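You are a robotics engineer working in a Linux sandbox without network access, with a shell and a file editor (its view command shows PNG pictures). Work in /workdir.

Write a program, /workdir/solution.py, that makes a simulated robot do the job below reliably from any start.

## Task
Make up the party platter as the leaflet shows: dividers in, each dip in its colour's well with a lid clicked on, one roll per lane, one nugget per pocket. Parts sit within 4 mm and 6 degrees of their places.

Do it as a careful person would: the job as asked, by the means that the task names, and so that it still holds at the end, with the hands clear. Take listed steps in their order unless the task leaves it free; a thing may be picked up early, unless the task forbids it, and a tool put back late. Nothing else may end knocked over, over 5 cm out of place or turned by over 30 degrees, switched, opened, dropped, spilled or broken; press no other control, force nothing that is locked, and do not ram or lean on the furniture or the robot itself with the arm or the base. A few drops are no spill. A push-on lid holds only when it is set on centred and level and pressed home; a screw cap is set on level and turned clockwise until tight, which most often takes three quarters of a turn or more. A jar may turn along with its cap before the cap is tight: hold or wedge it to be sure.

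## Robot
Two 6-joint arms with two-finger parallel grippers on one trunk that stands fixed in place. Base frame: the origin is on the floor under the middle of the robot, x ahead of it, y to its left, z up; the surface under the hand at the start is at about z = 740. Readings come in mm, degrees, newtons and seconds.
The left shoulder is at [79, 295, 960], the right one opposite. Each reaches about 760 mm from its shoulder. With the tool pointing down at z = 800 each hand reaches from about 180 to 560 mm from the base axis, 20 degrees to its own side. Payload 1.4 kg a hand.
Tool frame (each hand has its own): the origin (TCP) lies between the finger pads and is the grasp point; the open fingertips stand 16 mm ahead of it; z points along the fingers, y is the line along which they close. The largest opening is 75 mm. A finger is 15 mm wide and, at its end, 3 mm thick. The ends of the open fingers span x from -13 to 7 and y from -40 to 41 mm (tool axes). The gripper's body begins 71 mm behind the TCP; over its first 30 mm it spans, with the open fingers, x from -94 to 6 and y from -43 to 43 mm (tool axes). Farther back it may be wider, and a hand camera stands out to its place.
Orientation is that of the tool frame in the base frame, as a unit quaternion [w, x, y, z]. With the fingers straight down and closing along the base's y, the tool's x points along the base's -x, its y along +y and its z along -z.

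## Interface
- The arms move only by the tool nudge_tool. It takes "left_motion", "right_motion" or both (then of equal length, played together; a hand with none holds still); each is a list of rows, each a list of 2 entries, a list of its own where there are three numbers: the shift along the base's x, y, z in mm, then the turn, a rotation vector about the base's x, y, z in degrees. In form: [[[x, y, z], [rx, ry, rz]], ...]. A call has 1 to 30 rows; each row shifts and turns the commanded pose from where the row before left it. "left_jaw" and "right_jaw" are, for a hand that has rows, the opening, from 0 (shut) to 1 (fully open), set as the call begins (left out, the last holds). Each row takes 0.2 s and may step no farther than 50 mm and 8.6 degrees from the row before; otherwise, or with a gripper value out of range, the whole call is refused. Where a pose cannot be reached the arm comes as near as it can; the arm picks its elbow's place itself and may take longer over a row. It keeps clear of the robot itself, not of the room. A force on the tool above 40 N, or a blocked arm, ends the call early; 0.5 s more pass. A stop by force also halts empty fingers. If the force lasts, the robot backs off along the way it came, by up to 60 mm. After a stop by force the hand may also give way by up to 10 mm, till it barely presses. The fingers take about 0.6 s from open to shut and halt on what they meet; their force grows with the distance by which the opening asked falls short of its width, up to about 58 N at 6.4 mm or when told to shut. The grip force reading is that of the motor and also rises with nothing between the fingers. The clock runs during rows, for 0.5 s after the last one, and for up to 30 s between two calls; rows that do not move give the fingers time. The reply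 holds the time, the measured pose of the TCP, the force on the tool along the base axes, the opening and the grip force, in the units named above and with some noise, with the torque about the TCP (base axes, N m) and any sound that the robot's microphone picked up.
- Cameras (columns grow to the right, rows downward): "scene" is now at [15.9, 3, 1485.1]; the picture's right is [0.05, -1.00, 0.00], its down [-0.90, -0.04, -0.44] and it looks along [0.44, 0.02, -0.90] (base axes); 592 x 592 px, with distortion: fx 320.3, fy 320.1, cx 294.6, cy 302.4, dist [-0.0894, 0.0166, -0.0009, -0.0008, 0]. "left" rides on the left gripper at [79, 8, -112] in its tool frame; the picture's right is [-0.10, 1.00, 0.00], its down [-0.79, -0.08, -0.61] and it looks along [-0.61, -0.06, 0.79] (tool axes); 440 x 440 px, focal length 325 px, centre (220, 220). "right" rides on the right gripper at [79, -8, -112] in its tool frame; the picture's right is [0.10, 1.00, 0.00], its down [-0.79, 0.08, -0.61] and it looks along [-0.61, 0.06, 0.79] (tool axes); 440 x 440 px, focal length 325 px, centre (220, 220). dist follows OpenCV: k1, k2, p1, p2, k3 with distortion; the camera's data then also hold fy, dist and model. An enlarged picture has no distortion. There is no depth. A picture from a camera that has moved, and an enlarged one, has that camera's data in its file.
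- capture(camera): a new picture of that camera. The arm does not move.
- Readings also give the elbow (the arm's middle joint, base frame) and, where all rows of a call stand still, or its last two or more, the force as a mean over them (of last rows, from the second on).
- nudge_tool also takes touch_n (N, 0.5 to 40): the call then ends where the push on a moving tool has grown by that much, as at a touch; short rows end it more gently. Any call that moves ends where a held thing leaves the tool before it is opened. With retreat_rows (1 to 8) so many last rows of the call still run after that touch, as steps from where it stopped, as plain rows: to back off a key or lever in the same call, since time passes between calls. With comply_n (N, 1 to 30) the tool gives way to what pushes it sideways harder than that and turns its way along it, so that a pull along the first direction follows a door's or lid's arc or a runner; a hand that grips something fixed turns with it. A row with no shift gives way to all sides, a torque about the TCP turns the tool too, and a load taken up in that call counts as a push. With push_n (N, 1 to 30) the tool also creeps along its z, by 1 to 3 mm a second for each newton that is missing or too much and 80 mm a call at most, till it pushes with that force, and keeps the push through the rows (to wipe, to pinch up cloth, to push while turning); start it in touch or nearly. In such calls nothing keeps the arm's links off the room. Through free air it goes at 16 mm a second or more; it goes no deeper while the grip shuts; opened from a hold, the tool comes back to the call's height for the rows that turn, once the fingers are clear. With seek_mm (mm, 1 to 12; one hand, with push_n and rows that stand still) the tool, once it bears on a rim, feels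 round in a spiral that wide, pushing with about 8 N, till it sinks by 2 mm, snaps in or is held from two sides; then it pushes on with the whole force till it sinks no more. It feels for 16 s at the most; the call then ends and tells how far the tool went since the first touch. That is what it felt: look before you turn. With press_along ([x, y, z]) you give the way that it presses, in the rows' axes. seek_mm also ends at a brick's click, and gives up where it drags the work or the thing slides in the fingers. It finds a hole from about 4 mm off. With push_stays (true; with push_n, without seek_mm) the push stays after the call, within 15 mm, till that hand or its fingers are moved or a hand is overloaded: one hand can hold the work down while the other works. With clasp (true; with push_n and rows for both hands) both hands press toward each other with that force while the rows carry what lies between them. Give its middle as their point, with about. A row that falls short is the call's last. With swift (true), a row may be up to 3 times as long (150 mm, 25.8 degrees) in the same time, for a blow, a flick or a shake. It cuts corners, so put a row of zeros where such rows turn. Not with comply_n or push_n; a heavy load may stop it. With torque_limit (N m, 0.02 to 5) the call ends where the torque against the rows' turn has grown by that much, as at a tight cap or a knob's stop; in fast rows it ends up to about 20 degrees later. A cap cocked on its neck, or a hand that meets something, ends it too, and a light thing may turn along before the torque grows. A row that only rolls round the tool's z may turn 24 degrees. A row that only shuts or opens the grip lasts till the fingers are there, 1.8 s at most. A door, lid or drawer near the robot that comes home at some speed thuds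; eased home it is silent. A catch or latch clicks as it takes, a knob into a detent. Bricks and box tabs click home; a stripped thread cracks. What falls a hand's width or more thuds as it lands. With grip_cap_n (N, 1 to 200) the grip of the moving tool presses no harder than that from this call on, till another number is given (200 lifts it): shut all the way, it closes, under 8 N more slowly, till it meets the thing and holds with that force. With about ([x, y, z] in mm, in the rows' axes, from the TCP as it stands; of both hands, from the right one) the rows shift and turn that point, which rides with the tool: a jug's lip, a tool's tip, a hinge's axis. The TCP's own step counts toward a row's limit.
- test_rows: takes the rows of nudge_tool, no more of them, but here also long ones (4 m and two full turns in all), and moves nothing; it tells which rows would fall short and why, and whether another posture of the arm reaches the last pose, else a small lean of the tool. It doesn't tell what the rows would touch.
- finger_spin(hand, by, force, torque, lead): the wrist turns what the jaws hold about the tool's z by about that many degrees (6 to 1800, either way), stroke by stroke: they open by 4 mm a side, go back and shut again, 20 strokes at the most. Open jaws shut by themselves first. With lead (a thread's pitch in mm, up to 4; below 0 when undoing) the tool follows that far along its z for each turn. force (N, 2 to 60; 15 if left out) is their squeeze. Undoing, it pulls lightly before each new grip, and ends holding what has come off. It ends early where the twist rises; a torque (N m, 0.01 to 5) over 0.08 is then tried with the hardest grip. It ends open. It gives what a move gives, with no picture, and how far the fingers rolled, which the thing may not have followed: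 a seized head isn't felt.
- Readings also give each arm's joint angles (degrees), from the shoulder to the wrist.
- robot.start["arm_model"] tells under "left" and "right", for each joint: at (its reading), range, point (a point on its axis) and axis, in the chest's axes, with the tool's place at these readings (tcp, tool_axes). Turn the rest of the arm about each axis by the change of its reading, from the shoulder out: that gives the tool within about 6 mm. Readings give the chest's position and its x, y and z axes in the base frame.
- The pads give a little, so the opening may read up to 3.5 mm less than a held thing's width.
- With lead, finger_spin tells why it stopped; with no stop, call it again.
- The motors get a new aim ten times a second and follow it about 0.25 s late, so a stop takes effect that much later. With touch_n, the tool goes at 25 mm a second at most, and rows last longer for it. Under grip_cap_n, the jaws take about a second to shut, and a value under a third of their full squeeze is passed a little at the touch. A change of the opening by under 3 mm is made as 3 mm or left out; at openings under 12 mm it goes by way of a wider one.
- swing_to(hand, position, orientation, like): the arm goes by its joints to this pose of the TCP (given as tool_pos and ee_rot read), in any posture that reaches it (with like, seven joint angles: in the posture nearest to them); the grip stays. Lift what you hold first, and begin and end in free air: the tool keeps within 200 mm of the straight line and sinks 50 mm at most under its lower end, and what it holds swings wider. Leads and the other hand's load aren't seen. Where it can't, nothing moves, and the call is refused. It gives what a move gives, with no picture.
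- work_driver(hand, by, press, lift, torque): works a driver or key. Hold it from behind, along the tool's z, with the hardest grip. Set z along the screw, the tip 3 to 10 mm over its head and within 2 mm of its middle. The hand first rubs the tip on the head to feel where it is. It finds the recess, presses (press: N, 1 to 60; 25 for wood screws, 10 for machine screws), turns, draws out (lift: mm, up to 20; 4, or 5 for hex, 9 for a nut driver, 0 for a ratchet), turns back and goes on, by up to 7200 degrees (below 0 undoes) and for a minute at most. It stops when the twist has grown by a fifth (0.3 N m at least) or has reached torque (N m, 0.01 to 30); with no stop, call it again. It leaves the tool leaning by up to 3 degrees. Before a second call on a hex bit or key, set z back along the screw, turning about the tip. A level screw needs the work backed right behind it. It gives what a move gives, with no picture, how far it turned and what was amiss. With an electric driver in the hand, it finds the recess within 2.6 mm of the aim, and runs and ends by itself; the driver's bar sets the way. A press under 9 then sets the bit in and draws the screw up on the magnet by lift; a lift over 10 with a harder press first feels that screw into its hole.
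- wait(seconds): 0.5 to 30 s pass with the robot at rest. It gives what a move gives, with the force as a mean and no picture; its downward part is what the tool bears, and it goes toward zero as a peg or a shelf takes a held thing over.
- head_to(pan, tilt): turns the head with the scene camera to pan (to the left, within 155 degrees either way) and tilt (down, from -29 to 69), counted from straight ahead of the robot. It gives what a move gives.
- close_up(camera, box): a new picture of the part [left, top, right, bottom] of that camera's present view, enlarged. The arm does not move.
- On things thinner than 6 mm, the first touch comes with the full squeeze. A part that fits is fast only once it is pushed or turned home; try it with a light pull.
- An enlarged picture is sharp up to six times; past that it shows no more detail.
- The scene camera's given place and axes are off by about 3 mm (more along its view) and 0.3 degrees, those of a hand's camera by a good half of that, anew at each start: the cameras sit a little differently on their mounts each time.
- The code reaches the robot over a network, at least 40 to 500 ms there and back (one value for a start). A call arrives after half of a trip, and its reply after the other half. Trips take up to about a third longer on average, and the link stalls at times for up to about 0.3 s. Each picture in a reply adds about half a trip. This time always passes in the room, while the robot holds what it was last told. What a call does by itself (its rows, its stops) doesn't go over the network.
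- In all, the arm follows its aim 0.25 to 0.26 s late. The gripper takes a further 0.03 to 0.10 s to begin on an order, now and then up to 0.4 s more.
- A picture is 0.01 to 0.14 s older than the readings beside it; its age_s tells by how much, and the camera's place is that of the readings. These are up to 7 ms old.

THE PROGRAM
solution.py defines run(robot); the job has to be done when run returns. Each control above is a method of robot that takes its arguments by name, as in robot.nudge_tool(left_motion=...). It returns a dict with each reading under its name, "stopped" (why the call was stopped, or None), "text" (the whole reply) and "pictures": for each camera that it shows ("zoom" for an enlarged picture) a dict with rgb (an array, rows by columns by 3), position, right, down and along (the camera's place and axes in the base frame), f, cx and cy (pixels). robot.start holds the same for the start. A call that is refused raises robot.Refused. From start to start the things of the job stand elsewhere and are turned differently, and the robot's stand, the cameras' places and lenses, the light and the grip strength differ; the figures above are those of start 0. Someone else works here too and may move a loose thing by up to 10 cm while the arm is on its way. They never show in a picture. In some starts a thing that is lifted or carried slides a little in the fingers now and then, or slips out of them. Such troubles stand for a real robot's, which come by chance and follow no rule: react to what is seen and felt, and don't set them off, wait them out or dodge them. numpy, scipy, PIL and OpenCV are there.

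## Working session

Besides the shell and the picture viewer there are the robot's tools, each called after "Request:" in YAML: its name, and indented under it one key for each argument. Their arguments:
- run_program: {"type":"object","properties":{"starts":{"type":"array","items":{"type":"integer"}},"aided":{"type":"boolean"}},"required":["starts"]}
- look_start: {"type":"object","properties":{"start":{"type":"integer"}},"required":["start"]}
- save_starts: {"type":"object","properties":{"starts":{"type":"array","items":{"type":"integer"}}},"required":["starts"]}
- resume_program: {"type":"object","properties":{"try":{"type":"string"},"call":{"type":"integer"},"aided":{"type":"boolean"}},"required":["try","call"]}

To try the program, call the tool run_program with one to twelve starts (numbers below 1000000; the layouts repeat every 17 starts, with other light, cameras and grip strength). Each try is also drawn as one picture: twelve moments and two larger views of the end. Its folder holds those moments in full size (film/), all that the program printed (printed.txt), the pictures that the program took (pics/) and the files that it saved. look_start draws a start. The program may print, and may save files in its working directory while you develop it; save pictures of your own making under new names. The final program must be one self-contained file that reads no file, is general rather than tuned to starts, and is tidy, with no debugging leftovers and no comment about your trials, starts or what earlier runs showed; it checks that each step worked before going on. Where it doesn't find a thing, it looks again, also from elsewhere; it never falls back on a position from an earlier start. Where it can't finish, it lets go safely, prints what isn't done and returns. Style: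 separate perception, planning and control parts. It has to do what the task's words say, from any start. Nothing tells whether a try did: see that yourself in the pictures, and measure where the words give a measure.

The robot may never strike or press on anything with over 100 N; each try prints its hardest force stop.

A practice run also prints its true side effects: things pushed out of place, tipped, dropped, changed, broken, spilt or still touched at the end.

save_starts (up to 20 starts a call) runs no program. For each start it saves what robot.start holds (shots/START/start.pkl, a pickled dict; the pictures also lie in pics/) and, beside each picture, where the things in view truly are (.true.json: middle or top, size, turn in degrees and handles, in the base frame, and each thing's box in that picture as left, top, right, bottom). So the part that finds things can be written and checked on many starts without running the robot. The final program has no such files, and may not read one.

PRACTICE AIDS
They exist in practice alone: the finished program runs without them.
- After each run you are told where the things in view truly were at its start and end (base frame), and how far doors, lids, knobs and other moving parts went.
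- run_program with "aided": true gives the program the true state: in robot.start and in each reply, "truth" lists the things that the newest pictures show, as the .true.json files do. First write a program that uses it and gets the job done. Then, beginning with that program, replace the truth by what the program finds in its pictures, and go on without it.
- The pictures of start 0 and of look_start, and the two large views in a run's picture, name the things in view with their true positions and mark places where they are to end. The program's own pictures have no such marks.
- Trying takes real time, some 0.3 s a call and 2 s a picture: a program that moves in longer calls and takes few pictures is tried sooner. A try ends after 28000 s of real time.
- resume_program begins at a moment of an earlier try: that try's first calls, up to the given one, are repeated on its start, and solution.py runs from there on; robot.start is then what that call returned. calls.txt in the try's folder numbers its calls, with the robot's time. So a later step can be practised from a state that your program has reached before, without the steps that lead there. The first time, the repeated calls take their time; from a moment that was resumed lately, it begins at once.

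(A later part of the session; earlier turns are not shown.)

View /workdir/tmp/a.png

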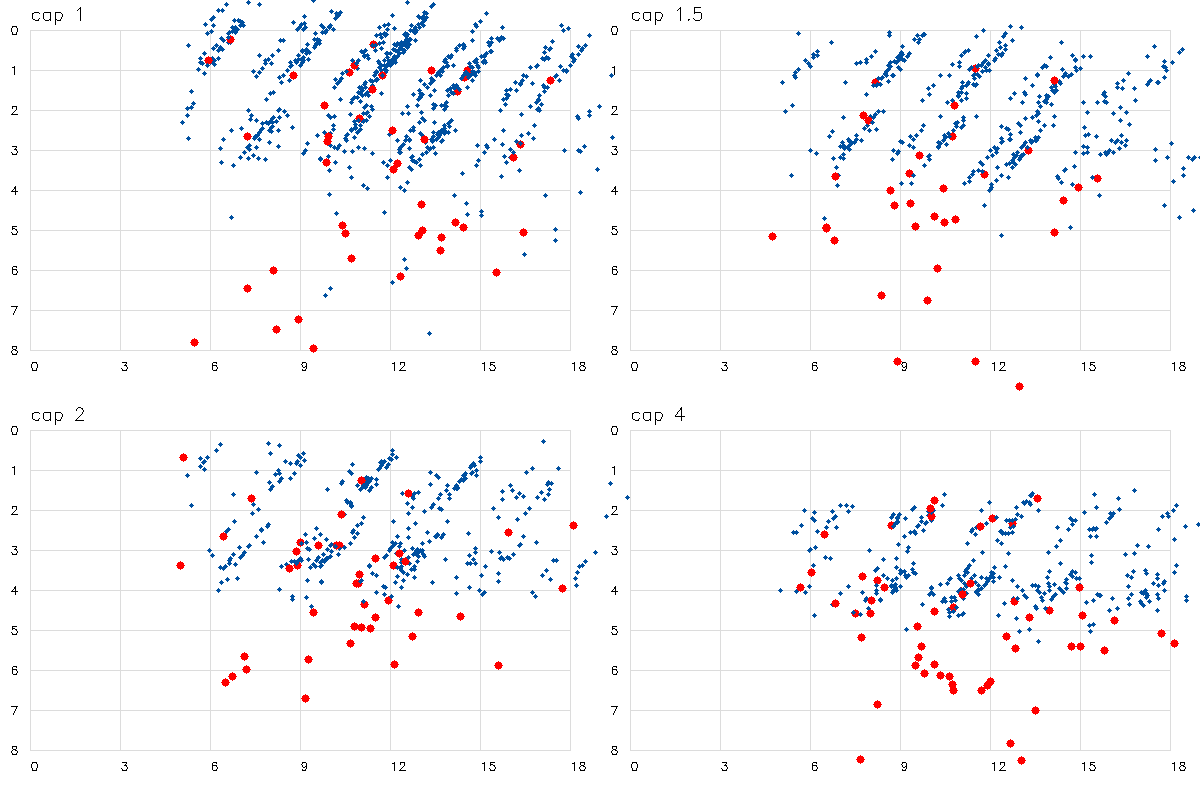

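```bash
cd /workdir; wc -l src/*; cat src/30_parts* src/80_arm* src/85_handling*
```

```text
   137 src/10_geometry.py
   116 src/20_robot.py
   123 src/30_parts.py
   259 src/40_views.py
   159 src/50_platter.py
   178 src/55_sight.py
    30 src/57_furniture.py
   240 src/60_table.py
    44 src/65_cameras.py
   152 src/70_room.py
   236 src/75_moves.py
   138 src/80_arm.py
   287 src/85_handling.py
   208 src/90_job.py
  2307 total
# ======================================================================================
# The platter and its parts
# ======================================================================================

TABLE = 740.0
BOARD, BOARD_HALF = 8.0, np.array([172.5, 128.0])
BOARD_TOP = block([*BOARD_HALF, 0])[[0, 2, 6, 4]] + UP * BOARD
LEAFLET = np.array([(x, y, z) for y in (-210, 210) for x, z in ((0, 0), (150, 262), (190, 0))], float)

# The platter's frame lies on the table under its middle, with y toward the lanes.
PLATTER_HALF = np.array([125.1, 170.0])
FLOOR, RIB_TOP, RING_TOP, RIM_TOP = 6.0, 11.2, 16.4, 26.6
RING_INNER, RING_OUTER = 22.45, 33.95
WELLS = [(x, 0.0) for x in (78.0, 0.0, -78.0)]
SLOTS = [(0.0, 42.4), (0.0, -42.4)]
LANE_PITCH, RIB_SPAN = 39.45, (62.4, 149.1)
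LANES = [(k * LANE_PITCH, 106.0) for k in (2.5, 1.5, 0.5, -0.5, -1.5, -2.5)]
POCKETS = [(x, y) for y in (-136.0, -78.0) for x in (78.0, 0.0, -78.0)]
POCKET_HALF = np.array([31.5, 24.5])


def platter_relief(points):
    """The platter's height at points of its own frame."""
    x, y = points[..., 0], points[..., 1]
    rim = outside_box(points, PLATTER_HALF)
    low_walls = (abs(wrap(x, LANE_PITCH)) < 1.7) & (y > RIB_SPAN[0]) & (y < RIB_SPAN[1])
    high_walls = abs(abs(y) - SLOTS[0][1]) < 6
    for pocket in POCKETS:
        low_walls |= abs(outside_box(points[..., :2] - pocket, POCKET_HALF)) < 1.7
    for well in WELLS:
        high_walls |= abs(np.hypot(x - well[0], y - well[1]) - (RING_INNER + RING_OUTER) / 2) < 6
    return np.select([rim > 0, rim > -3.2, high_walls, low_walls], [0, RIM_TOP, RING_TOP, RIB_TOP], FLOOR)


@dataclass(frozen=True, eq=False)
class Kind:
    """A sort of part. Its frame lies in its middle, with x along its length and z up."""
    name: str
    count: int
    half: np.ndarray
    hull: np.ndarray
    sole: tuple                # half the length and half the width of what it stands on
    grip_force: float
    entry: float               # how high above its place it meets the place's walls
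    near_enough: tuple         # how many mm and degrees from its place it may seem to be
    round: bool = False
    outline: np.ndarray = None     # of a piece of food
    give: float = 0.0          # by how much a soft one may be squeezed in the grip

    @property
    def food(self):
        return self.outline is not None


def lathe(*rings, count=16):
    return np.vstack([circle(count) * radius + UP * z for radius, z in rings])


def roll_shape(*half_section):
    section = np.vstack([half_section, np.multiply(half_section, (-1, 1))])
    return np.vstack([np.c_[np.full(len(section), x), section * size]
                      for x, size in ((-49.8, 0.74), (-45.1, 1), (45.1, 1), (49.8, 0.74))])


# A roll as the fingers meet it, and as it is seen, with its flanks sagging.
ROLL_HULL = roll_shape((0, 11.4), (6.4, 10.7), (10.6, 8.5), (13.3, 5.1), (14.2, 0), (13.3, -5.1), (10.6, -8.5), (6.4, -10.7), (0, -11.4))
ROLL_OUTLINE = roll_shape((4, 10.4), (10.2, 6.7), (15, -1.5), (14.3, -7), (9, -11.4))

# A nugget as it is seen, crumbs and all.
NUGGET_OUTLINE = np.array([
    [4, 0, 11], [-5.5, 3.5, 11], [1, -7, 10.5], [6.5, 6, 9.5], [-13, -1.5, 11.5], [12, -5.5, 10], [-4.5, 11, 9.5],
    [15, 4, 7.5], [7.5, -13, 9], [6.5, 13, 6.5], [-14.5, -7.5, 9], [0.5, -17.5, 6.5], [16.5, 11.5, 4],
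    [-20.5, 4, 4], [18.5, -16, 4.5], [-1, 19.5, 3.5], [-17.5, -15.5, 2], [7.5, -18.5, 3], [10.5, 17, 3],
    [25.5, -9, 3], [-9, 17.5, 2.5], [23, 12.5, -1], [-23.5, 3.5, -3], [6.5, 18.5, 2], [-22, -13, 0], [-24, 0, 1],
    [23.5, -11, -7], [-5, 18, -3], [-15.5, -14.5, -10], [23, 9, -8], [5.5, -19, -2], [-22.5, -6.5, -9],
    [24, -10, -8.5], [-9.5, 16, -4.5], [-3.5, -16, -8.5], [21.5, 14.5, -7], [-23, 3, -9], [15, -16, -6],
    [-7.5, -12.5, -11.5], [-13, 3.5, -10], [3, 8, -10.5], [7, -1, -11], [-2.5, 2.5, -11]])
NUGGET_HULL = NUGGET_OUTLINE * [0.98, 0.93, 0.96]

DIVIDER = Kind("divider", 2, np.array([120, 2, 19.0]), block([120, 2, 19]), (120, 2), 45, 21, (3.8, 3))
CUP = Kind("dip", 3, np.array([25.5, 25.5, 16]), lathe((20, -16), (25.5, 16), count=32), (20, 20), 10, 10.5, (4, 8), round=True)
LID = Kind("lid", 3, np.array([28.7, 28.7, 4.4]), lathe((28.7, -4.4), (28.7, 4.4)), (28, 28), 10, 6, (2.6, 4), round=True)
ROLL = Kind("roll", 6, np.array([50.3, 14.3, 11.5]), ROLL_HULL, (47, 5), 4, 9, (2.5, 4.2), outline=ROLL_OUTLINE, give=5.6)
NUGGET = Kind("nugget", 6, np.array([24.3, 17.8, 11]), NUGGET_HULL, (15, 11), 4.5, 7, (2.5, 4.2), outline=NUGGET_OUTLINE)
SAUCE_RADIUS, SAUCE_LEVEL, CUP_LIP = 23.3, 11.0, (24.2, 25.6)
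LID_INNER, LID_OVERLAP = 26.1, 6.0
DIVIDER_RIDGE = 119.4, 2.0, 16.5                   # where a divider's ends and its top edge show
CLIP_RAIL = box((-110, -8, -19), (110, 8, -6))     # holds the clips in which a divider stands at first

LEAFLET_STEPS = [(DIVIDER, SLOTS), (CUP, WELLS), (LID, WELLS), (ROLL, LANES), (NUGGET, POCKETS)]


@dataclass(eq=False)
class Part:
    kind: Kind
    pose: np.ndarray
    hue: float = 0.0           # of a dip's sauce

    @property
    def centre(self):
        return self.pose[:3, 3]

    @property
    def corners(self):
        return apply(self.pose, self.kind.hull)


@dataclass(eq=False)
class Place:
    """Where the leaflet wants a part, in the platter's frame."""
    kind: Kind
    pose: np.ndarray
    hue: float = 0.0           # of a well's ring
    clicked: bool = False      # the lid at this place has gone home
    balked: bool = False       # it has been pressed in vain
    tries: int = 0

    @classmethod
    def at(cls, kind, spot):
        foot = FLOOR + (2 * CUP.half[2] - LID_OVERLAP if kind is LID else 0)
        return cls(kind, frame((*spot, foot + kind.half[2]), rz(90 if kind is ROLL else 0)))


# ======================================================================================
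# Control: one arm
# ======================================================================================

class Setback(Exception):
    """A step did not go as planned; the job looks again and tries anew."""


class Arm:
    """Moves one arm to true poses, making up for its errors and for the friction in its joints."""
    STILL = [[0.0, 0.0, 0.0], [0.0, 0.0, 0.0]]
    FRICTION = np.array([0.1, 0.3, 0.1, 0.14, 0.15, 0.14])     # how far a joint's aim leads it while it turns
    CHANCE = np.array([0.3, 0.2, 0.55, 0.55, 0.3, 0.3])        # the share of a joint's miss that will not recur
    JAMMED = 4.0

    def __init__(self, robot, hand, calibration):
        self.robot, self.hand, self.calibration = robot, hand, calibration
        self.reply, self.lead, self.heard = robot.start, np.zeros(6), ""

    @property
    def model(self):
        return self.calibration.arm(self.hand)

    @property
    def joints(self):
        """The joints' readings, refined by that of the tool's position, which is finer."""
        q = np.delete(self.reply[self.hand + "_joint angles"], 2)
        tool, *nudged = forward(self.hand, q + np.vstack([np.zeros(6), np.eye(6) / 10]))[:, :3, 3]
        J = (nudged - tool).T * 10
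        return q + J.T @ np.linalg.solve(J @ J.T + 2 * np.eye(3), self.reply[self.hand + "_tool_pos"] - tool)

    @property
    def pose(self):
        return self.model.true_pose(self.joints)

    @property
    def gap(self):
        return float(self.reply[self.hand + "_finger_gap"])

    @property
    def grips(self):
        return self.gap > 1.2 and self.reply[self.hand + "_finger_force"] > 1

    @property
    def clicked(self):
        return "snap" in self.heard or "click" in self.heard

    def call(self, rows, **options):
        try:
            self.reply = self.robot.nudge_tool(**{self.hand + "_motion": rows}, **options)
        except self.robot.Refused as refusal:
            raise Setback(f"a move of the {self.hand} arm was refused: {refusal}") from refusal
        self.heard += str(self.reply.get("heard") or "")

    def send(self, rows, gap=None, **options):
        if gap is not None:
            options[self.hand + "_jaw"] = float(np.clip(gap / FULL_GAP, 0, 1))
        for first in range(0, len(rows), 30):
            self.call(rows[first:first + 30], **options)
            if self.reply["stopped"] or "out of reach" in self.reply["text"]:
                self.lead = np.zeros(6)
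                raise Setback(f"the {self.hand} arm was stopped: {self.reply['stopped'] or 'out of reach'}")

    def follow(self, path, speed, gap=None, rest=2):
        """Takes the arm through a list of joint angles, at most `speed` mm in a row, and lets it come to rest."""
        if np.isnan(path).any():
            raise Setback(f"the {self.hand} arm does not reach")
        q, lead = self.joints, self.lead
        aims = [q + lead]
        for target in path:
            lead = lead + ramp(abs(target - q), 0.03, 0.15) * (self.FRICTION * np.sign(target - q) - lead)
            aims += [q + lead] * (len(aims) == 1 and len(path) > 1) + [target + lead]
            q = target
        poses = [forward(self.hand, aims[0])]
        for a, b in zip(aims, aims[1:]):
            shift, turn = np.linalg.norm(difference(forward(self.hand, b), poses[-1]).reshape(2, 3), axis=1)
            count = int(max(shift, turn * 3, turn * speed / 7, abs(b - a)[2] * 7) / speed) + 1
            poses += list(forward(self.hand, np.linspace(a, b, count + 1)[1:]))
        rows = [difference(b, a).reshape(2, 3).tolist() for a, b in zip(poses, poses[1:])]
        self.send(rows + [self.STILL] * rest, gap)
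        self.lead = lead + self.CHANCE * np.clip(q - self.joints, -1.5, 1.5)

    def line_to(self, goal):
        """The joint angles along a straight line to a pose."""
        model, here = self.model, self.pose
        way = difference(goal, here)
        count = int(max(norm(way[:3]) / 6, norm(way[3:]) / 2)) + 1
        return np.array([model.joints(changed(here, way * k / count)) for k in range(1, count + 1)])

    def glide(self, goal, speed=7.0, rest=2):
        self.follow(self.line_to(goal), speed, rest=rest)

    def above(self, goal, way=UP):
        return float((self.pose - goal)[:3, 3] @ way)

    def back_off(self, goal, rest=2):
        """Rises to a pose, even if the command has sunk far beyond what the tool was pressing on."""
        for _ in range(5):
            self.glide(goal, rest=rest)
            if self.above(goal) > -8:
                return
        raise Setback(f"the {self.hand} hand does not come free")

    def come_down(self, goal, way, entry, points, tolerance):
        """Comes down on a pose in stages, each of which makes up for the miss of the one before.

        It passes the height `entry` only once some points of the tool are in line within a tolerance,
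        and it stops where the tool is held up. Tells whether it got there.
        """
        for height in (15, 9, 5.5, 3.5, 3, 2.5, 2.5, 2.5, 2.5):
            self.glide(shifted(goal, way * (entry + height)), 7 if height > 10 else 3)
            off = np.cross(apply(self.pose, points) - apply(goal, points), way)
            if height < 4 and np.linalg.norm(off, axis=1).max() < tolerance:
                break
        for height in np.linspace(entry, 0, int(entry / 7) + 3)[1:]:
            for _ in range(2):
                self.glide(shifted(goal, way * height), 3)
                if self.above(goal, way) < height + (self.JAMMED if height else 1.5):
                    break
            if self.above(goal, way) > height + self.JAMMED:
                return False
        return True

    def set_gap(self, gap):
        self.send([self.STILL] * 6, gap)

    def shut(self, force):
        self.send([self.STILL] * 9, 0, grip_cap_n=force)

    def push_down(self, force, **options):
        self.call([self.STILL] * 10, push_n=force, press_along=[0, 0, -1], **options)
        self.lead = np.zeros(6)

    def feel_in(self):
        """Feels round for the opening on whose rim the load stands."""
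        self.push_down(9, seek_mm=3.5)


# ======================================================================================
# Control: taking, putting and pressing
# ======================================================================================

PARKED = np.array([-38.0, -8, 97, 72, 90, 0])


@dataclass
class Load:
    """A part in a hand."""
    move: Move
    taken: np.ndarray          # the part in the tool's frame, as it was gripped
    held: np.ndarray           # the same, as last seen
    origin: np.ndarray         # where it was taken from
    gap: float
    goal: np.ndarray           # in the frame of the platter, if it lies on that
    attempts: int = 0


class Hands:
    """Carries out single moves, one arm at a time, and checks each against the cameras and the readings."""
    SETTLE = 6                 # rows that it takes a hand to stand quite still
    GROPING = np.array([(0, 0, 0), (1.5, 0, 0), (0, 1.2, 0), (0, -1.2, 0), (-1.5, 0, 0), (0, 0, 0), (3, 0, 0), (-3, 0, 0)])

    def __init__(self, arms, table, cameras):
        self.arms, self.table, self.cameras = arms, table, cameras
        self.load = None

    def other(self, arm):
        return next(other for other in self.arms.values() if other is not arm)

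    # ---- through free air

    def outline(self, arm, gap):
        """Points of a hand and of what it holds, in the tool's frame."""
        points = hand_points(gap, gap)
        if self.load and self.load.move.hand == arm.hand:
            half = self.load.move.part.kind.half
            points = np.vstack([points, apply(self.load.held, surface(-half, half, 20))])
        return points

    def rise(self, arm):
        """Lifts a hand clear of the table; an arm that is nearly straight also draws it in."""
        for _ in range(4):
            tool = arm.pose
            lowest = apply(tool, self.outline(arm, arm.gap))[:, 2].min()
            if lowest > CARRY_HEIGHT - 12:
                return
            inward = unit((shoulder(arm.hand) - tool[:3, 3]) * [1, 1, 0])
            lines = [arm.line_to(shifted(hovering(tool, lowest), inward * pull)) for pull in (0, 15, 40)]
            arm.follow(next((line for line in lines if line[:, 2].min() > min(JOINT_LOW[2], arm.joints[2] - 1)), lines[-1]), 7)
        raise Setback(f"the {arm.hand} hand does not come free")

    def go(self, arm, q, gap=None):
        if np.isnan(q).any():
            raise Setback(f"the {arm.hand} arm does not reach")
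        self.rise(arm)
        room = Room(self.table, without=self.load.move.part if self.load else None)
        widest = max(arm.gap, gap or 0)
        for stops in ([q], [PARKED * [0.3, 1, 1, 1, 1, 1], q]):
            legs = [route(arm.model, room, start, end, self.outline(arm, widest), widest)
                    for start, end in zip([arm.joints, *stops], stops)]
            if all(leg is not None for leg in legs):
                return arm.follow(np.vstack(legs), 25 if self.load else 35, gap, self.SETTLE)
        raise Setback(f"the {arm.hand} arm finds no free way")

    def park(self, arm):
        if abs(arm.joints - PARKED).max() > 4:
            self.go(arm, PARKED)

    def travel(self, arm, tool, gap=None):
        self.park(self.other(arm))
        self.go(arm, arm.model.joints(tool), gap)

    def look_at(self, arm, target, yaw, tilt=0.0, distance=280.0):
        """A view of a point from the hand's camera, if the arm finds a pose for it."""
        tool = lookout(arm.model, Room(self.table), target, yaw, tilt, distance)
        if tool is not None:
            self.travel(arm, tool, FULL_GAP)
            return self.cameras.capture(arm.hand)

    def watch(self, arm, target):
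        """Puts a hand where it sees a point from its own side and leaves room for the other hand there."""
        room, side = Room(self.table), SIDE[arm.hand]
        room.fence(target[1] - side * 100, side)
        tool = lookout(arm.model, room, target + UP * 30, 90 * side, 10, 380)
        self.go(arm, PARKED if tool is None else arm.model.joints(tool), 0)

    # ---- the fingers

    def clear_tips(self, arm, narrowest, widest):
        """Lifts a hand a little if its fingertips would scrape the ground between two openings."""
        tips = np.vstack([finger_points(gap, gap + 2) for gap in np.arange(narrowest, widest + 1, 2)])
        for _ in range(2):
            points = apply(arm.pose, tips)
            lack = 0.8 + (self.table.ground(points) - points[:, 2]).max()
            if lack > 0:
                arm.glide(shifted(arm.pose, UP * min(lack + 0.7, 3)), 3)

    def let_go(self, arm, gap):
        """Opens the fingers; where something holds them back, it eases off and tries a little higher."""
        self.clear_tips(arm, arm.gap, gap)
        arm.set_gap(gap)
        if arm.gap < gap - 3:
            arm.set_gap(arm.gap - 1)
            arm.glide(shifted(arm.pose, UP * 4), 3)
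            arm.set_gap(gap)
        self.load = None

    # ---- taking

    def approach(self, move):
        """Brings the hand over a part and looks at it and its neighbours; tells whether it lies as thought."""
        arm, part, before = self.arms[move.hand], move.part, move.part.pose
        above = hovering(part.pose @ move.grip, part.corners[:, 2].min())
        self.travel(arm, above, move.pick_gap)
        view = self.cameras.capture(arm.hand)
        if view.clear(view.project(part.corners)).mean() < 0.4:
            view = self.look_at(arm, part.centre, 0, -30) or view
            self.travel(arm, above, move.pick_gap)
        if self.table.on_platter(part.pose):
            self.table.sight(view)
        fit = self.table.locate(part, [view], 9)
        if not convincing(part.kind, fit, 0.2):
            raise Setback(f"the {part.kind.name} is not where it was")
        part.pose = fit.pose
        self.check_neighbours(part, view)
        return norm(difference(part.pose, before)[3:]) < 25

    def check_neighbours(self, part, view):
        doubtful = self.table.review([view], self.table.around(part, 110))
        if doubtful and self.table.review([self.cameras.close_up(part.centre + block([130, 130, 0]))], doubtful):
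            raise Setback(f"something near the {part.kind.name} has been moved")

    def take(self, move):
        arm, part, kind = self.arms[move.hand], move.part, move.part.kind
        tool, tips = part.pose @ move.grip, [[0, 0, FINGER_TIP]]
        above = hovering(tool, part.corners[:, 2].min())
        if abs(arm.gap - move.pick_gap) > 2:
            arm.set_gap(move.pick_gap)
        entry = part.corners[:, 2].max() - apply(tool, tips)[0, 2]
        if not arm.come_down(tool, way_out(tool), entry, tips, min((move.pick_gap - move.width) / 2 - 1, 2)):
            raise Setback(f"the fingers do not get down beside the {kind.name}")
        leaning = abs(tool[2, 1]) > 0.3      # then the lower finger leaves the ground as it shuts
        self.clear_tips(arm, move.width - kind.give, move.width if leaning else move.pick_gap)
        try:
            arm.shut(kind.grip_force)
            if not (arm.grips and move.width - 8 < arm.gap < move.width + 3):
                raise Setback(f"the fingers missed the {kind.name}")
        except Setback:
            arm.set_gap(move.pick_gap)
            raise
        planned = inverse(move.grip)
        held = changed(planned, difference(inverse(arm.pose) @ part.pose, planned) * [1, 0, 1, 0, 1, 0])
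        goal = inverse(self.table.platter) @ move.goal if self.table.on_platter(move.goal) else None
        self.load = Load(move, held, held, arm.pose @ held, arm.gap, goal)
        arm.back_off(shifted(arm.pose, (above - tool)[:3, 3]))

    def rake(self, move):
        """Draws a part along the table with the backs of the shut fingers."""
        arm, part = self.arms[move.hand], move.part
        tool, pull = part.pose @ move.grip, (move.goal - part.pose)[:3, 3] * [1, 1, 0]
        if not arm.come_down(tool, way_out(tool), 15, [[0, 0, FINGER_TIP]], 1.5):
            raise Setback(f"the fingers do not get down behind the {part.kind.name}")
        arm.glide(shifted(tool, pull), 4)
        part.pose = shifted(part.pose, pull - 4 * unit(pull))
        arm.back_off(hovering(arm.pose, part.corners[:, 2].min()))

    def weigh_up_load(self, views):
        """Measures how the load lies in the hand; tells whether it is still there."""
        load, part, arm = self.load, self.load.move.part, self.arms[self.load.move.hand]
        tool = views[0].pose @ inverse(arm.model.mount)
        part.pose, kind = tool @ load.held, part.kind
        axes = np.kron(np.eye(2), tool[:3, :3])
        shape = squashed(kind, load.held[1, :3], load.move.width - arm.gap - PAD_GIVE) if kind.give else kind
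        masks, doubt = [(view, self.table.hiding(view, part)) for view in views], axes @ IN_HAND[kind] @ axes.T
        fit = fit_part(shape, masks, tool @ load.taken, doubt, part.pose, 7)
        slid = fit_part(shape, masks, fit.pose, 4 * doubt, reach=10)
        if slid.matched > 1.2 * fit.matched and convincing(kind, slid, 0.3):
            fit, load.taken = slid, inverse(tool) @ slid.pose
        if convincing(kind, fit, 0.3):
            part.pose = fit.pose
        load.held = inverse(arm.pose) @ part.pose
        return arm.grips and arm.gap > load.gap - 12

    def check_load(self):
        """Forgets a load that is no longer in the hand."""
        if self.load:
            arm = self.arms[self.load.move.hand]
            arm.call([arm.STILL] * 10)
            if not self.weigh_up_load([self.cameras.capture(arm.hand)]):
                self.table.forget([self.load.move.part])
                self.load = None

    # ---- putting

    def views_of(self, part, arm, on_platter):
        """A hand's view of a part. It sees too little of a divider: the other cameras add to that."""
        own = self.cameras.capture(arm.hand)
        if not on_platter:
            return [own]
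        further = [self.cameras.capture(self.other(arm).hand), self.cameras.platter()] if part.kind is DIVIDER else []
        seen = self.table.sight_all([own, *further])
        if not seen and not self.table.sight(self.cameras.platter()):
            raise Setback("the platter is not where it was")
        return [own] + [view for view in seen if view is not own]

    def lower(self, goal):
        """Brings the load down to a pose; tells whether it got there."""
        kind, arm = self.load.move.part.kind, self.arms[self.load.move.hand]
        tool = goal @ inverse(self.load.held)
        ends = apply(self.load.held, [(x * kind.half[0] * (not kind.round), 0, 0) for x in (-1, 1)])
        arm.come_down(tool, way_out(tool), kind.entry, ends, 0.9 if kind is DIVIDER else 1.3)
        if kind is DIVIDER and arm.JAMMED < arm.above(tool) < RING_TOP - FLOOR + 3:
            arm.feel_in()
        self.table.calibration.loosen_platter(0.25, 0.06)
        return arm.above(tool) < arm.JAMMED + 3 * kind.food

    def put(self, goal):
        """Sets the load down at a pose and draws the hand back."""
        load, part, arm = self.load, self.load.move.part, self.arms[self.load.move.hand]
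        relative, on_platter = inverse(self.table.platter) @ goal, self.table.on_platter(goal)
        tool = goal @ inverse(load.held)
        lift = (hovering(tool, goal[2, 3] - part.kind.half[2]) - tool)[:3, 3]
        if part.kind is DIVIDER and on_platter:
            self.watch(self.other(arm), goal[:3, 3])
        else:
            self.park(self.other(arm))
        self.go(arm, arm.model.joints(shifted(tool, lift)))
        arm.heard = ""
        for aside in np.zeros((3, 3)) if part.kind.food else self.GROPING @ rz(heading(tool)).T:
            part.pose = arm.pose @ load.held
            if not self.weigh_up_load(self.views_of(part, arm, on_platter)):
                raise Setback(f"the {part.kind.name} slipped out")
            goal = self.table.platter @ relative if on_platter else goal
            if self.lower(shifted(goal, aside)):
                break
            arm.back_off(shifted(goal @ inverse(load.held), lift), self.SETTLE)
        else:
            raise Setback(f"the {part.kind.name} does not go in")
        part.pose = arm.pose @ load.held
        self.let_go(arm, max(load.move.release_gap, arm.gap + 6))
        arm.back_off(shifted(arm.pose, lift), self.SETTLE)

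    def check_put(self, move):
        """Sees where a part has come to rest."""
        arm, part, table = self.arms[move.hand], move.part, self.table
        views = self.views_of(part, arm, table.on_platter(part.pose))
        fit = table.locate(part, views, likely=table.resting(CUP, part.pose)[0] if part.kind is CUP else None)
        if not convincing(part.kind, fit, 0.2):
            raise Setback(f"the {part.kind.name} is not where it was put")
        part.pose = fit.pose
        self.check_neighbours(part, views[0])

    def press(self, lid, hand, tool):
        """Presses a lid home with shut fingertips; tells whether it clicked."""
        arm, above = self.arms[hand], hovering(tool, lid.centre[2])
        self.travel(arm, above, 0)
        arm.heard = ""
        arm.come_down(shifted(tool, UP), UP, 2, [[0, 0, FINGER_TIP]], 2)
        for force in (12, 22, 30):
            if not arm.clicked:
                arm.push_down(force)
        arm.back_off(above)
        self.table.calibration.loosen_platter(0.25, 0.06)
        return arm.clicked

    def leave(self):
        """Sets down whatever is still held, back where it came from, and takes both hands away."""
        if self.load:
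            with suppress(Setback):
                self.put(self.load.origin)
        if self.load:
            with suppress(Setback):
                self.set_down_here()
        for arm in self.arms.values():
            with suppress(Setback):
                self.park(arm)

    def set_down_here(self):
        arm = self.arms[self.load.move.hand]
        foot = apply(arm.pose, self.outline(arm, arm.gap))[:, 2].min()
        with suppress(Setback):
            arm.come_down(shifted(arm.pose, UP * (TABLE - foot)), UP, foot - TABLE, [[0, 0, 0]], np.inf)
        self.let_go(arm, self.load.move.pick_gap)
```

```bash
cd /workdir; cat src/90_job* src/75_moves* src/20_robot*
```

```text
# ======================================================================================
# The job
# ======================================================================================

class Job:
    ALLOWED = np.array([4.0, 6.0])     # mm and degrees off a place
    TRIES_PER_PLACE = 6

    def __init__(self, robot):
        self.calibration = Calibration()
        self.table = Table(self.calibration)
        self.arms = {hand: Arm(robot, hand, self.calibration) for hand in SIDE}
        self.cameras = Cameras(robot, self.arms, self.table)
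        self.hands = Hands(self.arms, self.table, self.cameras)
        self.steps_behind, self.setbacks, self.patience = set(), 0, 30

    # ---- looking

    def find_platter(self):
        """Gives a close view of the platter, after searching the whole table for it if need be."""
        view = self.cameras.platter()
        if self.table.sight(view):
            return view
        old = self.table.platter
        self.calibration.loosen_platter(10, 3, search_platter(self.cameras.overview()))
        self.table.carry_along(old)
        view = self.cameras.platter()
        if not self.table.sight(view):
            raise Setback("the platter is not to be seen")
        return view

    def survey(self):
        """Brings the knowledge of the table up to date, from the scene camera."""
        table = self.table
        for arm in self.arms.values():
            self.hands.park(arm)
        held = self.hands.load and self.hands.load.move.part
        if held:
            held.pose = self.arms[self.hands.load.move.hand].pose @ self.hands.load.held
        views = [self.find_platter(), *self.cameras.sides()]
        table.forget(table.review(views, [part for part in table.parts if part is not held]))
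        for kind in table.missing():
            table.search(kind, views)
        return views

    def search_closely(self, views):
        """Looks for missing parts with the hands' cameras, first where the scene camera sees least."""
        table = self.table
        spots = [(x, board[1, 3] + y) for x in (195, 640, 420) for y in (70, -70) for board in table.boards]
        for x, y in spots + [(x, table.platter[1, 3]) for x in (195, 400)]:
            left = y > table.platter[1, 3]
            if any(kind.food == left for kind in table.missing()) or table.missing() and x == 420:
                arm = self.arms["left" if left else "right"]
                view = self.hands.look_at(arm, np.array([x, y, TABLE + 15]), 0, -30 if x < 300 else 0)
                views += [view] * bool(view)
                for kind in table.missing():
                    table.search(kind, views[-1:])
        for kind in table.missing():
            table.search(kind, views, leniency=0.3)

    def calibrate(self, arm):
        """Learns an arm's errors from views of the platter; they count only if it stayed in place."""
        for _ in range(3):
            before = copy.deepcopy(vars(self.calibration))
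            centre = self.table.platter[:3, 3] + UP * 10
            bearing = np.arctan2(*(centre - shoulder(arm.hand))[1::-1]) / DEG
            views = (self.hands.look_at(arm, centre, bearing + yaw * SIDE[arm.hand], tilt, distance)
                     for yaw, tilt, distance in ((0, 0, 300), (55, 10, 250), (-50, 0, 300), (-10, -20, 300)))
            sights = sum(bool(view) and self.table.sight(view) for view in views)
            self.hands.park(arm)
            if self.table.sight(self.cameras.platter()) and sights >= 3:
                return
            vars(self.calibration).update(before)
            self.survey()
        raise Setback(f"the {arm.hand} camera does not find the platter")

    def get_ready(self):
        table = self.table
        for arm in self.arms.values():
            arm.follow(np.linspace(arm.joints, PARKED, 12)[1:], 35, FULL_GAP)
        overview = self.cameras.overview()
        self.calibration.loosen_platter(10, 3, search_platter(overview))
        table.read_ring_colours(self.find_platter())
        table.boards, table.leaflet = search_furniture(overview, table.platter)
        for arm in self.arms.values():
            self.calibrate(arm)
        table.boards, table.leaflet = search_furniture(self.cameras.overview(), table.platter)
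        table.boards = [refine_outline(view, BOARD_TOP, board) for view, board in zip(self.cameras.sides(), table.boards)]
        self.search_closely(self.survey())
        table.clips = [table.resting(DIVIDER, divider.pose)[0] for divider in table.parts_of(DIVIDER)]

    # ---- doing

    def in_place(self, place, leniency=1.0):
        """Whether a place holds its part: with a good margin at no leniency, just within the allowance at full."""
        part = self.table.occupant(place)
        limits = place.kind.near_enough + leniency * np.maximum(self.ALLOWED - place.kind.near_enough, 0)
        return bool(part) and self.table.suits(part, place) and all(self.table.miss(part, place) < limits)

    def seated(self, place):
        """Less margin will do after some tries, and once the job has gone on to a later step."""
        leniency = max(ramp(place.tries, 2, 5), 0.7 * (place.kind in self.steps_behind))
        return self.in_place(place, leniency) and not place.balked

    def done(self, place):
        return place.clicked if place.kind is LID else self.seated(place)

    def open_places(self, kind):
        places = self.table.places_of(kind)
        if kind is LID:
            places = [place for place, well in zip(places, self.table.places_of(CUP)) if self.in_place(well)]
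        return [place for place in places if not self.done(place) and place.tries < self.TRIES_PER_PLACE]

    def advance(self, places):
        """Does one thing toward filling some places; tells whether there was any."""
        place, planner = places[0], Planner(self.table, self.setbacks)
        if place.kind is LID and self.seated(place):
            lid = self.table.occupant(place)
            place.clicked = self.hands.press(lid, *planner.press(lid))
            place.balked = not place.clicked
            return True
        move = planner.next_move([place for place in places if not self.seated(place)])
        if move and self.hands.approach(move) and Planner(self.table).still_possible(move):
            self.carry_out(move)
        return bool(move)

    def carry_out(self, move):
        if not move.width:
            self.hands.rake(move)
            self.search_closely(self.survey())
        elif move.place and self.seated(move.place) and not move.part.kind.food:
            move.place.tries += 1
        else:
            self.hands.take(move)
            if move.place:
                move.place.tries += 1
                move.place.balked = False
            self.deliver(move, move.goal)

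    def deliver(self, move, goal):
        """Puts the load down; a lid may go home with that already."""
        self.hands.put(goal)
        if move.place and move.part.kind is LID:
            move.place.clicked = self.arms[move.hand].clicked
        self.hands.check_put(move)

    def recover(self, setback):
        print("Trying anew:", setback)
        self.setbacks += 1
        self.hands.check_load()
        views = self.survey()
        if self.hands.load:
            self.unload(self.hands.load)
        else:
            self.search_closely(views)

    def unload(self, load):
        """Takes a load on to its place if it can still get there, or else back."""
        move = load.move
        goal = move.goal if load.goal is None else self.table.platter @ load.goal
        load.attempts += 1
        self.deliver(move, goal if load.attempts < 3 and Planner(self.table).still_reachable(move, goal) else load.origin)

    def do_step(self, kind):
        """Works on the places of one kind until all are filled, or it runs out of tries or of moves."""
        self.setbacks, setback, idle = 0, None, 0
        for _ in range(6 * kind.count + 8):
            try:
                if setback:
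                    self.recover(setback)
                elif not self.open_places(kind):
                    self.survey()
                places, setback = self.open_places(kind), None
                if not places or idle == 3:
                    return
                if not self.advance(places):
                    idle += 1
                    raise Setback(f"no {kind.name} is found that can be put in")
            except Setback as error:
                setback, self.patience = error, self.patience - 1
                if not self.patience:
                    raise

    def work(self):
        self.get_ready()
        for _ in range(3):
            for kind, _ in LEAFLET_STEPS:
                if self.open_places(kind):
                    self.do_step(kind)
                self.steps_behind.add(kind)

    def report(self):
        undone = [place for place in self.table.places
                  if not (self.done(place) or place.kind is not LID and self.in_place(place))]
        for place in undone:
            print(f"Not done: {place.kind.name} {self.table.places_of(place.kind).index(place) + 1}")
        if not undone:
            print("The platter is made up.")


def run(robot):
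    job = Job(robot)
    try:
        job.work()
    except Setback as setback:
        print("Giving up:", setback)
    job.hands.leave()
    job.report()
# ======================================================================================
# Planning: grips and moves
# ======================================================================================

class Grips:
    """The ways to hold a kind of part: tool poses in the part's frame, with a cost and a width each.

    The tool's axis passes through the part at a level above its middle and some way along it,
    and the fingertips reach a depth beyond that point.
    """

    def __init__(self, kind, levels, depths, yaws, tilts, leans=(0,), alongs=(0,), best_tilt=0):
        yaw, tilt, lean, along, level, depth = combinations(yaws, tilts, leans, alongs, levels, depths)
        R = pointing(yaw, tilt, lean)
        self.tools = frame(np.c_[along, 0 * along, level] + R[:, :, 2] * (depth - FINGER_TIP)[:, None], R)
        self.widths = np.ptp(R[:, :, 1] @ kind.hull.T, axis=1)
        skew = 0 if kind.round else abs(wrap(yaw, 180))
        self.costs = (((tilt - best_tilt) / 25) ** 2 + (lean / 11) ** 2 + (along / (0.35 * kind.half[0])) ** 2
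                      + 3 * (1 - depth / depths[0]) ** 2 + level - levels[0] + np.minimum(skew / 8, 8))


class Rakes:
    """The ways to draw a part along: tool poses in its frame at which the shut fingers slant down over its edge."""
    STANDOFF = 6.5

    def __init__(self, kind, yaws):
        yaw, tilt, lean, side, overlap, pull = combinations(yaws, range(-45, 46, 15), (40, 46, 51, 56), (-1, 1),
                                                            range(7, 23, 3), (60, 36))
        R = pointing(yaw, tilt, lean * side)
        back = R[:, :, 1] * side[:, None]
        way, edge = -unit(back * [1, 1, 0]), kind.hull[(back @ kind.hull.T).argmax(1)]
        touch = way * (way * edge).sum(1, keepdims=True) + UP * edge
        self.tools = frame(touch + back * self.STANDOFF + R[:, :, 2] * (overlap - FINGER_TIP)[:, None], R)
        self.pulls = way * pull[:, None]
        self.costs = (tilt / 30) ** 2 + (lean - 40) / 16 + (22 - overlap) / 3 + (60 - pull) / 10


ALL_ROUND = range(0, 360, 15)
RAKES = {ROLL: Rakes(ROLL, (0, 180)), NUGGET: Rakes(NUGGET, ALL_ROUND)}
GRIPS = {
    DIVIDER: Grips(DIVIDER, (9,), (10, 6), (0, 180), range(-20, 41, 5), alongs=range(-60, 61, 15), best_tilt=15),
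    CUP: Grips(CUP, (13,), (11, 8), ALL_ROUND, range(-20, 46, 5)),
    LID: Grips(LID, (1.5,), (4, 3, 2), ALL_ROUND, range(-20, 36, 5)),
    ROLL: Grips(ROLL, (0,), (7, 5, 3, 1), (0, 180), range(-30, 41, 10), range(-42, 43, 6), range(-30, 31, 15)),
    NUGGET: Grips(NUGGET, (0, 3), (7, 5, 3, 0, -3), ALL_ROUND, (*range(-30, 31, 10), 36, 42, 46, 49, 52),
                  (-20, -14, -7, 0, 7, 14, 20)),
}

# Each: how much wider than the part the fingers open, the margins beside and under them, and what that costs.
PICK_OPENINGS = ((15, 4, 1.8, 0.0), (9, 2, 1.8, 0.7), (5.5, 1, 0.5, 2.5), (6, 1, -1, 8.0))
RELEASE_OPENINGS = ((9, 3, 2.2, 0.0), (5.5, 2, 2.2, 0.3), (5, 1, 1, 1.8))
STAYING_SHUT = ((0, 4, 3, 0.0), (0, 1, 1, 4.0))


@dataclass
class Move:
    """One pick and place, or one pull with shut fingers."""
    part: Part
    hand: str
    grip: np.ndarray           # the tool in the part's frame
    width: float               # of the part between the fingers; none for a pull
    pick_gap: float
    release_gap: float
    goal: np.ndarray           # where the part is let go
    cost: float
    place: Place = None        # none for a stop on the way

    def rate(self, model, room, pose, openings):
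        (cost,), (gap,) = rate_grips(model, room, self.part.kind, pose, self.grip[None], np.array([self.width]), openings)
        return cost, gap


def rate_grips(model, room, kind, pose, grips, widths, openings):
    """For some grips on a part at a pose: what it costs to use each, and how wide to open."""
    if not len(grips):
        return widths, widths
    tools, foot = pose @ grips, apply(pose, kind.hull)[..., 2].min()
    above = hovering(tools, foot)
    between = [shifted(tools, (above - tools)[:, :3, 3] * share) for share in (0.3, 0.6)]
    effort = strain(model, tools, widths.max() + 6)
    for stop in (above, *between):
        able = np.isfinite(effort)
        effort[able] = np.maximum(effort[able], strain(model, stop[able], widths.max() + 6))
    costs, gaps = np.full(len(tools), np.inf), np.zeros(len(tools))
    for width, (wider, margin, headroom, price) in itertools.product(np.unique(widths.round()), openings):
        left = np.flatnonzero(np.isfinite(effort) & np.isinf(costs) & (widths.round() == width))
        gap = np.clip(width + wider, 14, FULL_GAP) if wider else 0
        for stop in (tools, *between):
            left = left[room.clearance(stop[left], hand_points(width, gap), margin) > headroom]
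        costs[left], gaps[left] = effort[left] + price, gap
    return costs, gaps


class Planner:
    """Chooses the next move toward filling some places."""
    EASY, AWKWARD, RELAY = 5.0, 8.0, 2.0
    TIERS = 0, 1, 2.5, 5, 8, 12, np.inf

    def __init__(self, table, setbacks=0):
        self.table, self.setbacks = table, setbacks
        self.models = {hand: table.calibration.arm(hand) for hand in SIDE}
        self.rooms, self.known_picks = {}, {}

    def room(self, part):
        if part not in self.rooms:
            self.rooms[part] = Room(self.table, without=part)
        return self.rooms[part]

    def varied(self, costs):
        """After setbacks, other ways get their turn."""
        return costs + np.random.default_rng(self.setbacks).random(len(costs)) * min(0.5 * self.setbacks, 4)

    def picks(self, part, pose, hand, tier):
        """The grips of one range of cost that take a part at a pose, with their costs and openings."""
        key = part, pose.tobytes(), hand, tier
        if key not in self.known_picks:
            grips = GRIPS[part.kind]
            own = self.varied(grips.costs)
            chosen = np.flatnonzero((own >= tier[0]) & (own < tier[1]))
            costs, gaps = rate_grips(self.models[hand], self.room(part), part.kind, pose,
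                                     grips.tools[chosen], grips.widths[chosen], PICK_OPENINGS)
            self.known_picks[key] = chosen, costs + own[chosen], gaps
        return self.known_picks[key]

    def direct(self, part, start, goal, limit=np.inf):
        """The best single move that takes a part from one pose to another for less than a limit."""
        kind, grips, room, best = part.kind, GRIPS[part.kind], self.room(part), None
        for tier, (hand, model) in itertools.product(zip(self.TIERS, self.TIERS[1:]), self.models.items()):
            if tier[0] >= limit:
                break
            chosen, pick_costs, pick_gaps = self.picks(part, start, hand, tier)
            for turn, drop in itertools.product(range(0, 360, 30 if kind.round else 180), (0, 1.5, 3) if kind.food else (0,)):
                able = np.flatnonzero(pick_costs < limit)
                end = shifted(goal @ frame(R=rz(turn)), UP * drop)
                tools, widths = grips.tools[chosen[able]], grips.widths[chosen[able]]
                costs, gaps = rate_grips(model, room, kind, end, tools, widths, RELEASE_OPENINGS)
                costs += pick_costs[able] + 0.3 * drop + abs(wrap(heading(end) - heading(start))) / 200
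                if costs.min(initial=np.inf) < limit:
                    k, limit = costs.argmin(), costs.min()
                    best = Move(part, hand, tools[k], widths[k], pick_gaps[able[k]], gaps[k], end, limit)
        return best

    def stops(self, part):
        """Free, level spots on the boards where a part can be put down on its way, the handiest first."""
        table, kind, room = self.table, part.kind, self.room(part)
        x, y, yaw = combinations(range(250, 480, 25), range(-450, 460, 25), (0, 90))
        spots = frame(np.c_[x, y, 0 * x + TABLE + BOARD + kind.half[2]], table.platter[:3, :3] @ rz(yaw))
        under = apply(spots, surface(-kind.half * [1, 1, 0], kind.half * [1, 1, 0], 8))
        level = (room.height(under, 14) < TABLE + BOARD + 1) & (room.height(under, 0) > TABLE + BOARD - 1)
        spots = spots[level.all(1) & (np.linalg.norm(spots[:, :3, 3] - part.centre, axis=1) > 30)]
        order = np.linalg.norm(spots[:, :2, 3] - (330, np.sign(part.centre[1]) * 230), axis=1).argsort()
        return list(spots[order[:15:3]]) if kind is not DIVIDER else []

    def relay(self, part, place, limit):
        """The first of several moves that take a part to a place, with the cost of them all."""
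        table, goal, best = self.table, self.table.goal(place), None
        pockets = [table.goal(other) for other in table.places_of(part.kind)
                   if part.kind is NUGGET and other is not place and not table.blocker(other)]
        for stop in pockets + self.stops(part):
            first = self.direct(part, part.pose, stop, limit - self.RELAY)
            if first:
                second = self.direct(part, stop, goal, limit - self.RELAY - first.cost)
                first.cost += self.RELAY + (second.cost if second else 40 + norm(stop[:3, 3] - goal[:3, 3]) / 50)
                if first.cost < limit:
                    best, limit = first, first.cost
        return best

    def awkward(self, part):
        """Whether a part lies where no hand gets a sound grip on it."""
        tiers = [tier for tier in zip(self.TIERS, self.TIERS[1:]) if tier[0] < self.AWKWARD]
        return not any((self.picks(part, part.pose, hand, tier)[1] < self.AWKWARD).any() for tier in tiers for hand in SIDE)

    def rake(self, part):
        """The best pull that brings a piece of food toward where the hands work well."""
        rakes, room, moves = RAKES[part.kind], self.room(part), []
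        pulls = rakes.pulls @ part.pose[:3, :3].T * [1, 1, 0]
        swept = apply(part.pose, surface(-part.kind.half, part.kind.half, 10)) + pulls[:, None] * np.linspace(0.25, 1, 4)[:, None, None, None]
        free = room.height(swept, 2).max((0, 2)) < self.table.ground(part.corners).max() + 2
        ends = inverse(part.pose) @ shifted(part.pose @ rakes.tools, pulls)
        for hand, model in self.models.items():
            handy = unit((shoulder(hand) + [300, 0, 0] - part.centre) * [1, 1, 0])
            costs = np.where(free, self.varied(rakes.costs) + 10 * (1 - unit(pulls) @ handy), np.inf)
            for tools in (rakes.tools, ends):
                able = np.isfinite(costs)
                costs[able] += rate_grips(model, room, part.kind, part.pose, tools[able], 0 * costs[able], STAYING_SHUT)[0]
            k = costs.argmin()
            if np.isfinite(costs[k]):
                moves.append(Move(part, hand, rakes.tools[k], 0, 0, 0, shifted(part.pose, pulls[k]), costs[k]))
        return min(moves, key=lambda move: move.cost, default=None)

    def aside(self, part):
        return next(filter(None, (self.direct(part, part.pose, stop) for stop in self.stops(part))), None)

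    def fill(self, place):
        table, best = self.table, None
        blocker = table.blocker(place)
        if blocker and not table.suits(blocker, place):
            return self.aside(blocker)
        kept = [table.occupant(other) for other in table.places[:table.places.index(place)]]
        parts = [blocker] if blocker else [part for part in table.parts if table.suits(part, place) and part not in kept]
        for part in sorted(parts, key=table.settled):
            if not (best and table.settled(part) and best.cost < self.EASY):
                best = self.direct(part, part.pose, table.goal(place), best.cost if best else np.inf) or best
        if best:
            best.place = place
        for part in parts if not best or best.cost > self.EASY else ():
            best = self.relay(part, place, best.cost if best else np.inf) or best
        for part in [best.part] if best else parts:
            if part.kind in RAKES and not table.on_platter(part.pose) and self.awkward(part):
                best = self.rake(part) or best
        return best

    def still_reachable(self, move, goal):
        """Whether a move's grip can put its part down at a pose."""
        return np.isfinite(move.rate(self.models[move.hand], self.room(move.part), goal, RELEASE_OPENINGS)[0])

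    def still_possible(self, move):
        """Whether a move's grip suits its part as now seen; sets the opening anew."""
        openings = PICK_OPENINGS if move.width else STAYING_SHUT
        cost, move.pick_gap = move.rate(self.models[move.hand], self.room(move.part), move.part.pose, openings)
        return np.isfinite(cost)

    def press(self, lid):
        """The hand and the tool pose that put shut fingertips on the middle of a lid."""
        R = pointing(*combinations(ALL_ROUND, range(-20, 36, 5)))
        lowest = np.c_[np.clip(-R[:, 2, 0] * 30, -4, 5), 0 * R[:, 2, 0], 0 * R[:, 2, 0] + FINGER_TIP]
        tools = frame(lid.centre + UP * LID.half[2] - (R @ lowest[..., None])[..., 0], R)
        costs = {hand: strain(model, tools, 0) + strain(model, hovering(tools, lid.centre[2]), 0) + 10 * (1 + R[:, 2, 2])
                 for hand, model in self.models.items()}
        hand = min(costs, key=lambda hand: costs[hand].min())
        return hand, tools[costs[hand].argmin()]

    def next_move(self, places):
        return next(filter(None, map(self.fill, places)), None)


# ======================================================================================
# The robot's build
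# ======================================================================================

SIDE = {"left": -1, "right": 1}
JOINT_LOW = np.array([-148.0, -88, 32, -87, 4, -116])
JOINT_HIGH = np.array([173.0, 118, 170, 87, 176, 116])
UPPER_ARM, FOREARM, WRIST_LINK = 264.0, np.array([-60.0, 0, 245]), 74.0
WRIST_TO_TCP = np.array([44.0, 0, 166.25])
FULL_GAP = 75.0
FINGER_TIP = 16.0
PAD_GIVE = 1.0

# A finger as the hand's camera sees it; y counts outward from the pad.
FINGER_OUTLINE = np.array([[5.5, 0.6, 15.6], [8.8, 1.7, 11.3], [8.5, 4.4, -4.6], [8.3, 12.8, -29.7],
                           [9.4, 22, -53], [8.2, 24, -64.8], [-60, 3, -70], [-41.2, 2, -25.2],
                           [-15.5, 0.7, 2.4], [-6.8, 0.8, 14]])
PLATE_LOW, PLATE_HIGH = np.array([-110.0, -430, 796]), np.array([160.0, 430, 857])   # the arms stand on it


def shoulder(hand):
    return np.array([60.0, -300.0 * SIDE[hand], 960.0])


def pointing(yaw=0.0, tilt=0.0, lean=0.0):
    """Fingers down, tilted away from the camera's side and leaning along the closing line."""
    return rz(yaw) @ rx(lean) @ ry(180 - tilt)


def camera_mount(hand):
    s = -SIDE[hand]
    axes = np.array([[-0.0975 * s, 0.9952, 0], [-0.7872, -0.077 * s, -0.6119], [-0.609, -0.0598 * s, 0.7909]])
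    return frame([79, 7.7 * s, -112.5], rot(rotvec(axes.T)))


def chain(hand, q):
    """The joints' origins from the shoulder to the wrist, and the tool's pose."""
    s, q = SIDE[hand], np.moveaxis(q, -1, 0)
    R = rz(s * q[0])
    points = [shoulder(hand) + R @ [20, 0, 0]]
    for angle, link in zip(q[1:4], (UPPER_ARM * UP, FOREARM, WRIST_LINK * UP)):
        R = R @ ry(angle)
        points.append(points[-1] + R @ link)
    R = R @ rx(s * (q[4] - 90)) @ rz(s * q[5])
    return np.array(points), frame(points[-1] + R @ WRIST_TO_TCP, R)


def forward(hand, q):
    return chain(hand, q)[1]


def solve_joints(hand, T):
    """Joint angles for one tool pose or a stack of them; NaN where the arm is too short."""
    s = SIDE[hand]
    R = T[..., :3, :3]
    w = T[..., :3, 3] - R @ WRIST_TO_TCP - shoulder(hand)
    azimuth = np.arctan2(w[..., 1], w[..., 0])
    c, n = np.cos(azimuth)[..., None], np.sin(azimuth)[..., None]
    ahead, across = c * R[..., 0, :] + n * R[..., 1, :], c * R[..., 1, :] - n * R[..., 0, :]
    pitch = np.arctan2(ahead[..., 2], R[..., 2, 2]) % (2 * np.pi)
    r = np.hypot(w[..., 0], w[..., 1]) - 20 - WRIST_LINK * np.sin(pitch)
    z = w[..., 2] - WRIST_LINK * np.cos(pitch)
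    length = norm(FOREARM)
    cosine = (r * r + z * z - UPPER_ARM ** 2 - length ** 2) / (2 * UPPER_ARM * length)
    bend = np.arccos(np.where(abs(cosine) <= 1, cosine, np.nan))
    q2 = np.arctan2(r, z) - np.arctan2(length * np.sin(bend), UPPER_ARM + length * np.cos(bend))
    q3 = bend + np.arctan2(-FOREARM[0], FOREARM[2])
    q5 = np.pi / 2 - s * np.arcsin(np.clip(across[..., 2], -1, 1))
    q6 = s * np.arctan2(across[..., 0], across[..., 1])
    return np.stack([s * azimuth, q2, q3, pitch - q2 - q3, q5, q6], -1) / DEG


def droop(hand, q):
    """How far the hand's weight bends each joint beyond its reading."""
    points, tool = chain(hand, q)
    weight_at = points[-1] + tool[:3, :3] @ [5, 0, 55]
    levers = (weight_at - points[:3]) @ rz(SIDE[hand] * q[0])[:, 0]
    return np.r_[0, levers * [0.0017, -0.0023, 0.0097] + [-0.14, 0.89, -0.17], 0, 0]


class ArmModel:
    """Links an arm's readings to its true pose, given its twelve errors.

    These are an offset on each joint, a shift of the arm as a whole and a shift of its camera.
    The readings are trimmed so that the joints' offsets do not move the tool straight ahead of
    the shoulder.
    """
    DOUBT = [0.3] * 3 + [2.1] * 3 + [0.7] * 3 + [1.4] * 3

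    def __init__(self, hand, errors):
        self.hand, self.offsets = hand, errors[:6]
        ahead = frame(shoulder(hand) + [340, 0, -160], pointing())
        trim = ahead[:3, 3] - forward(hand, solve_joints(hand, ahead) + self.offsets)[:3, 3]
        root = shoulder(hand) + trim + errors[6:9] + [0.1, 0.5 * SIDE[hand], -2.9]
        self.base = frame(root, ry(-1.0)) @ frame(-shoulder(hand))
        self.mount = shifted(camera_mount(hand), errors[9:])

    def true_pose(self, read):
        q = read + self.offsets
        return self.base @ forward(self.hand, q + droop(self.hand, q))

    def rough_pose(self, q):
        return self.base @ forward(self.hand, q + self.offsets)

    def rough_joints(self, true):
        """The readings at a true pose, but for the droop."""
        return solve_joints(self.hand, inverse(self.base) @ true) - self.offsets

    def joints(self, true):
        q = self.rough_joints(true)
        if np.isnan(q).any():
            return q
        bent = q + self.offsets
        return q - droop(self.hand, bent - droop(self.hand, bent))
```

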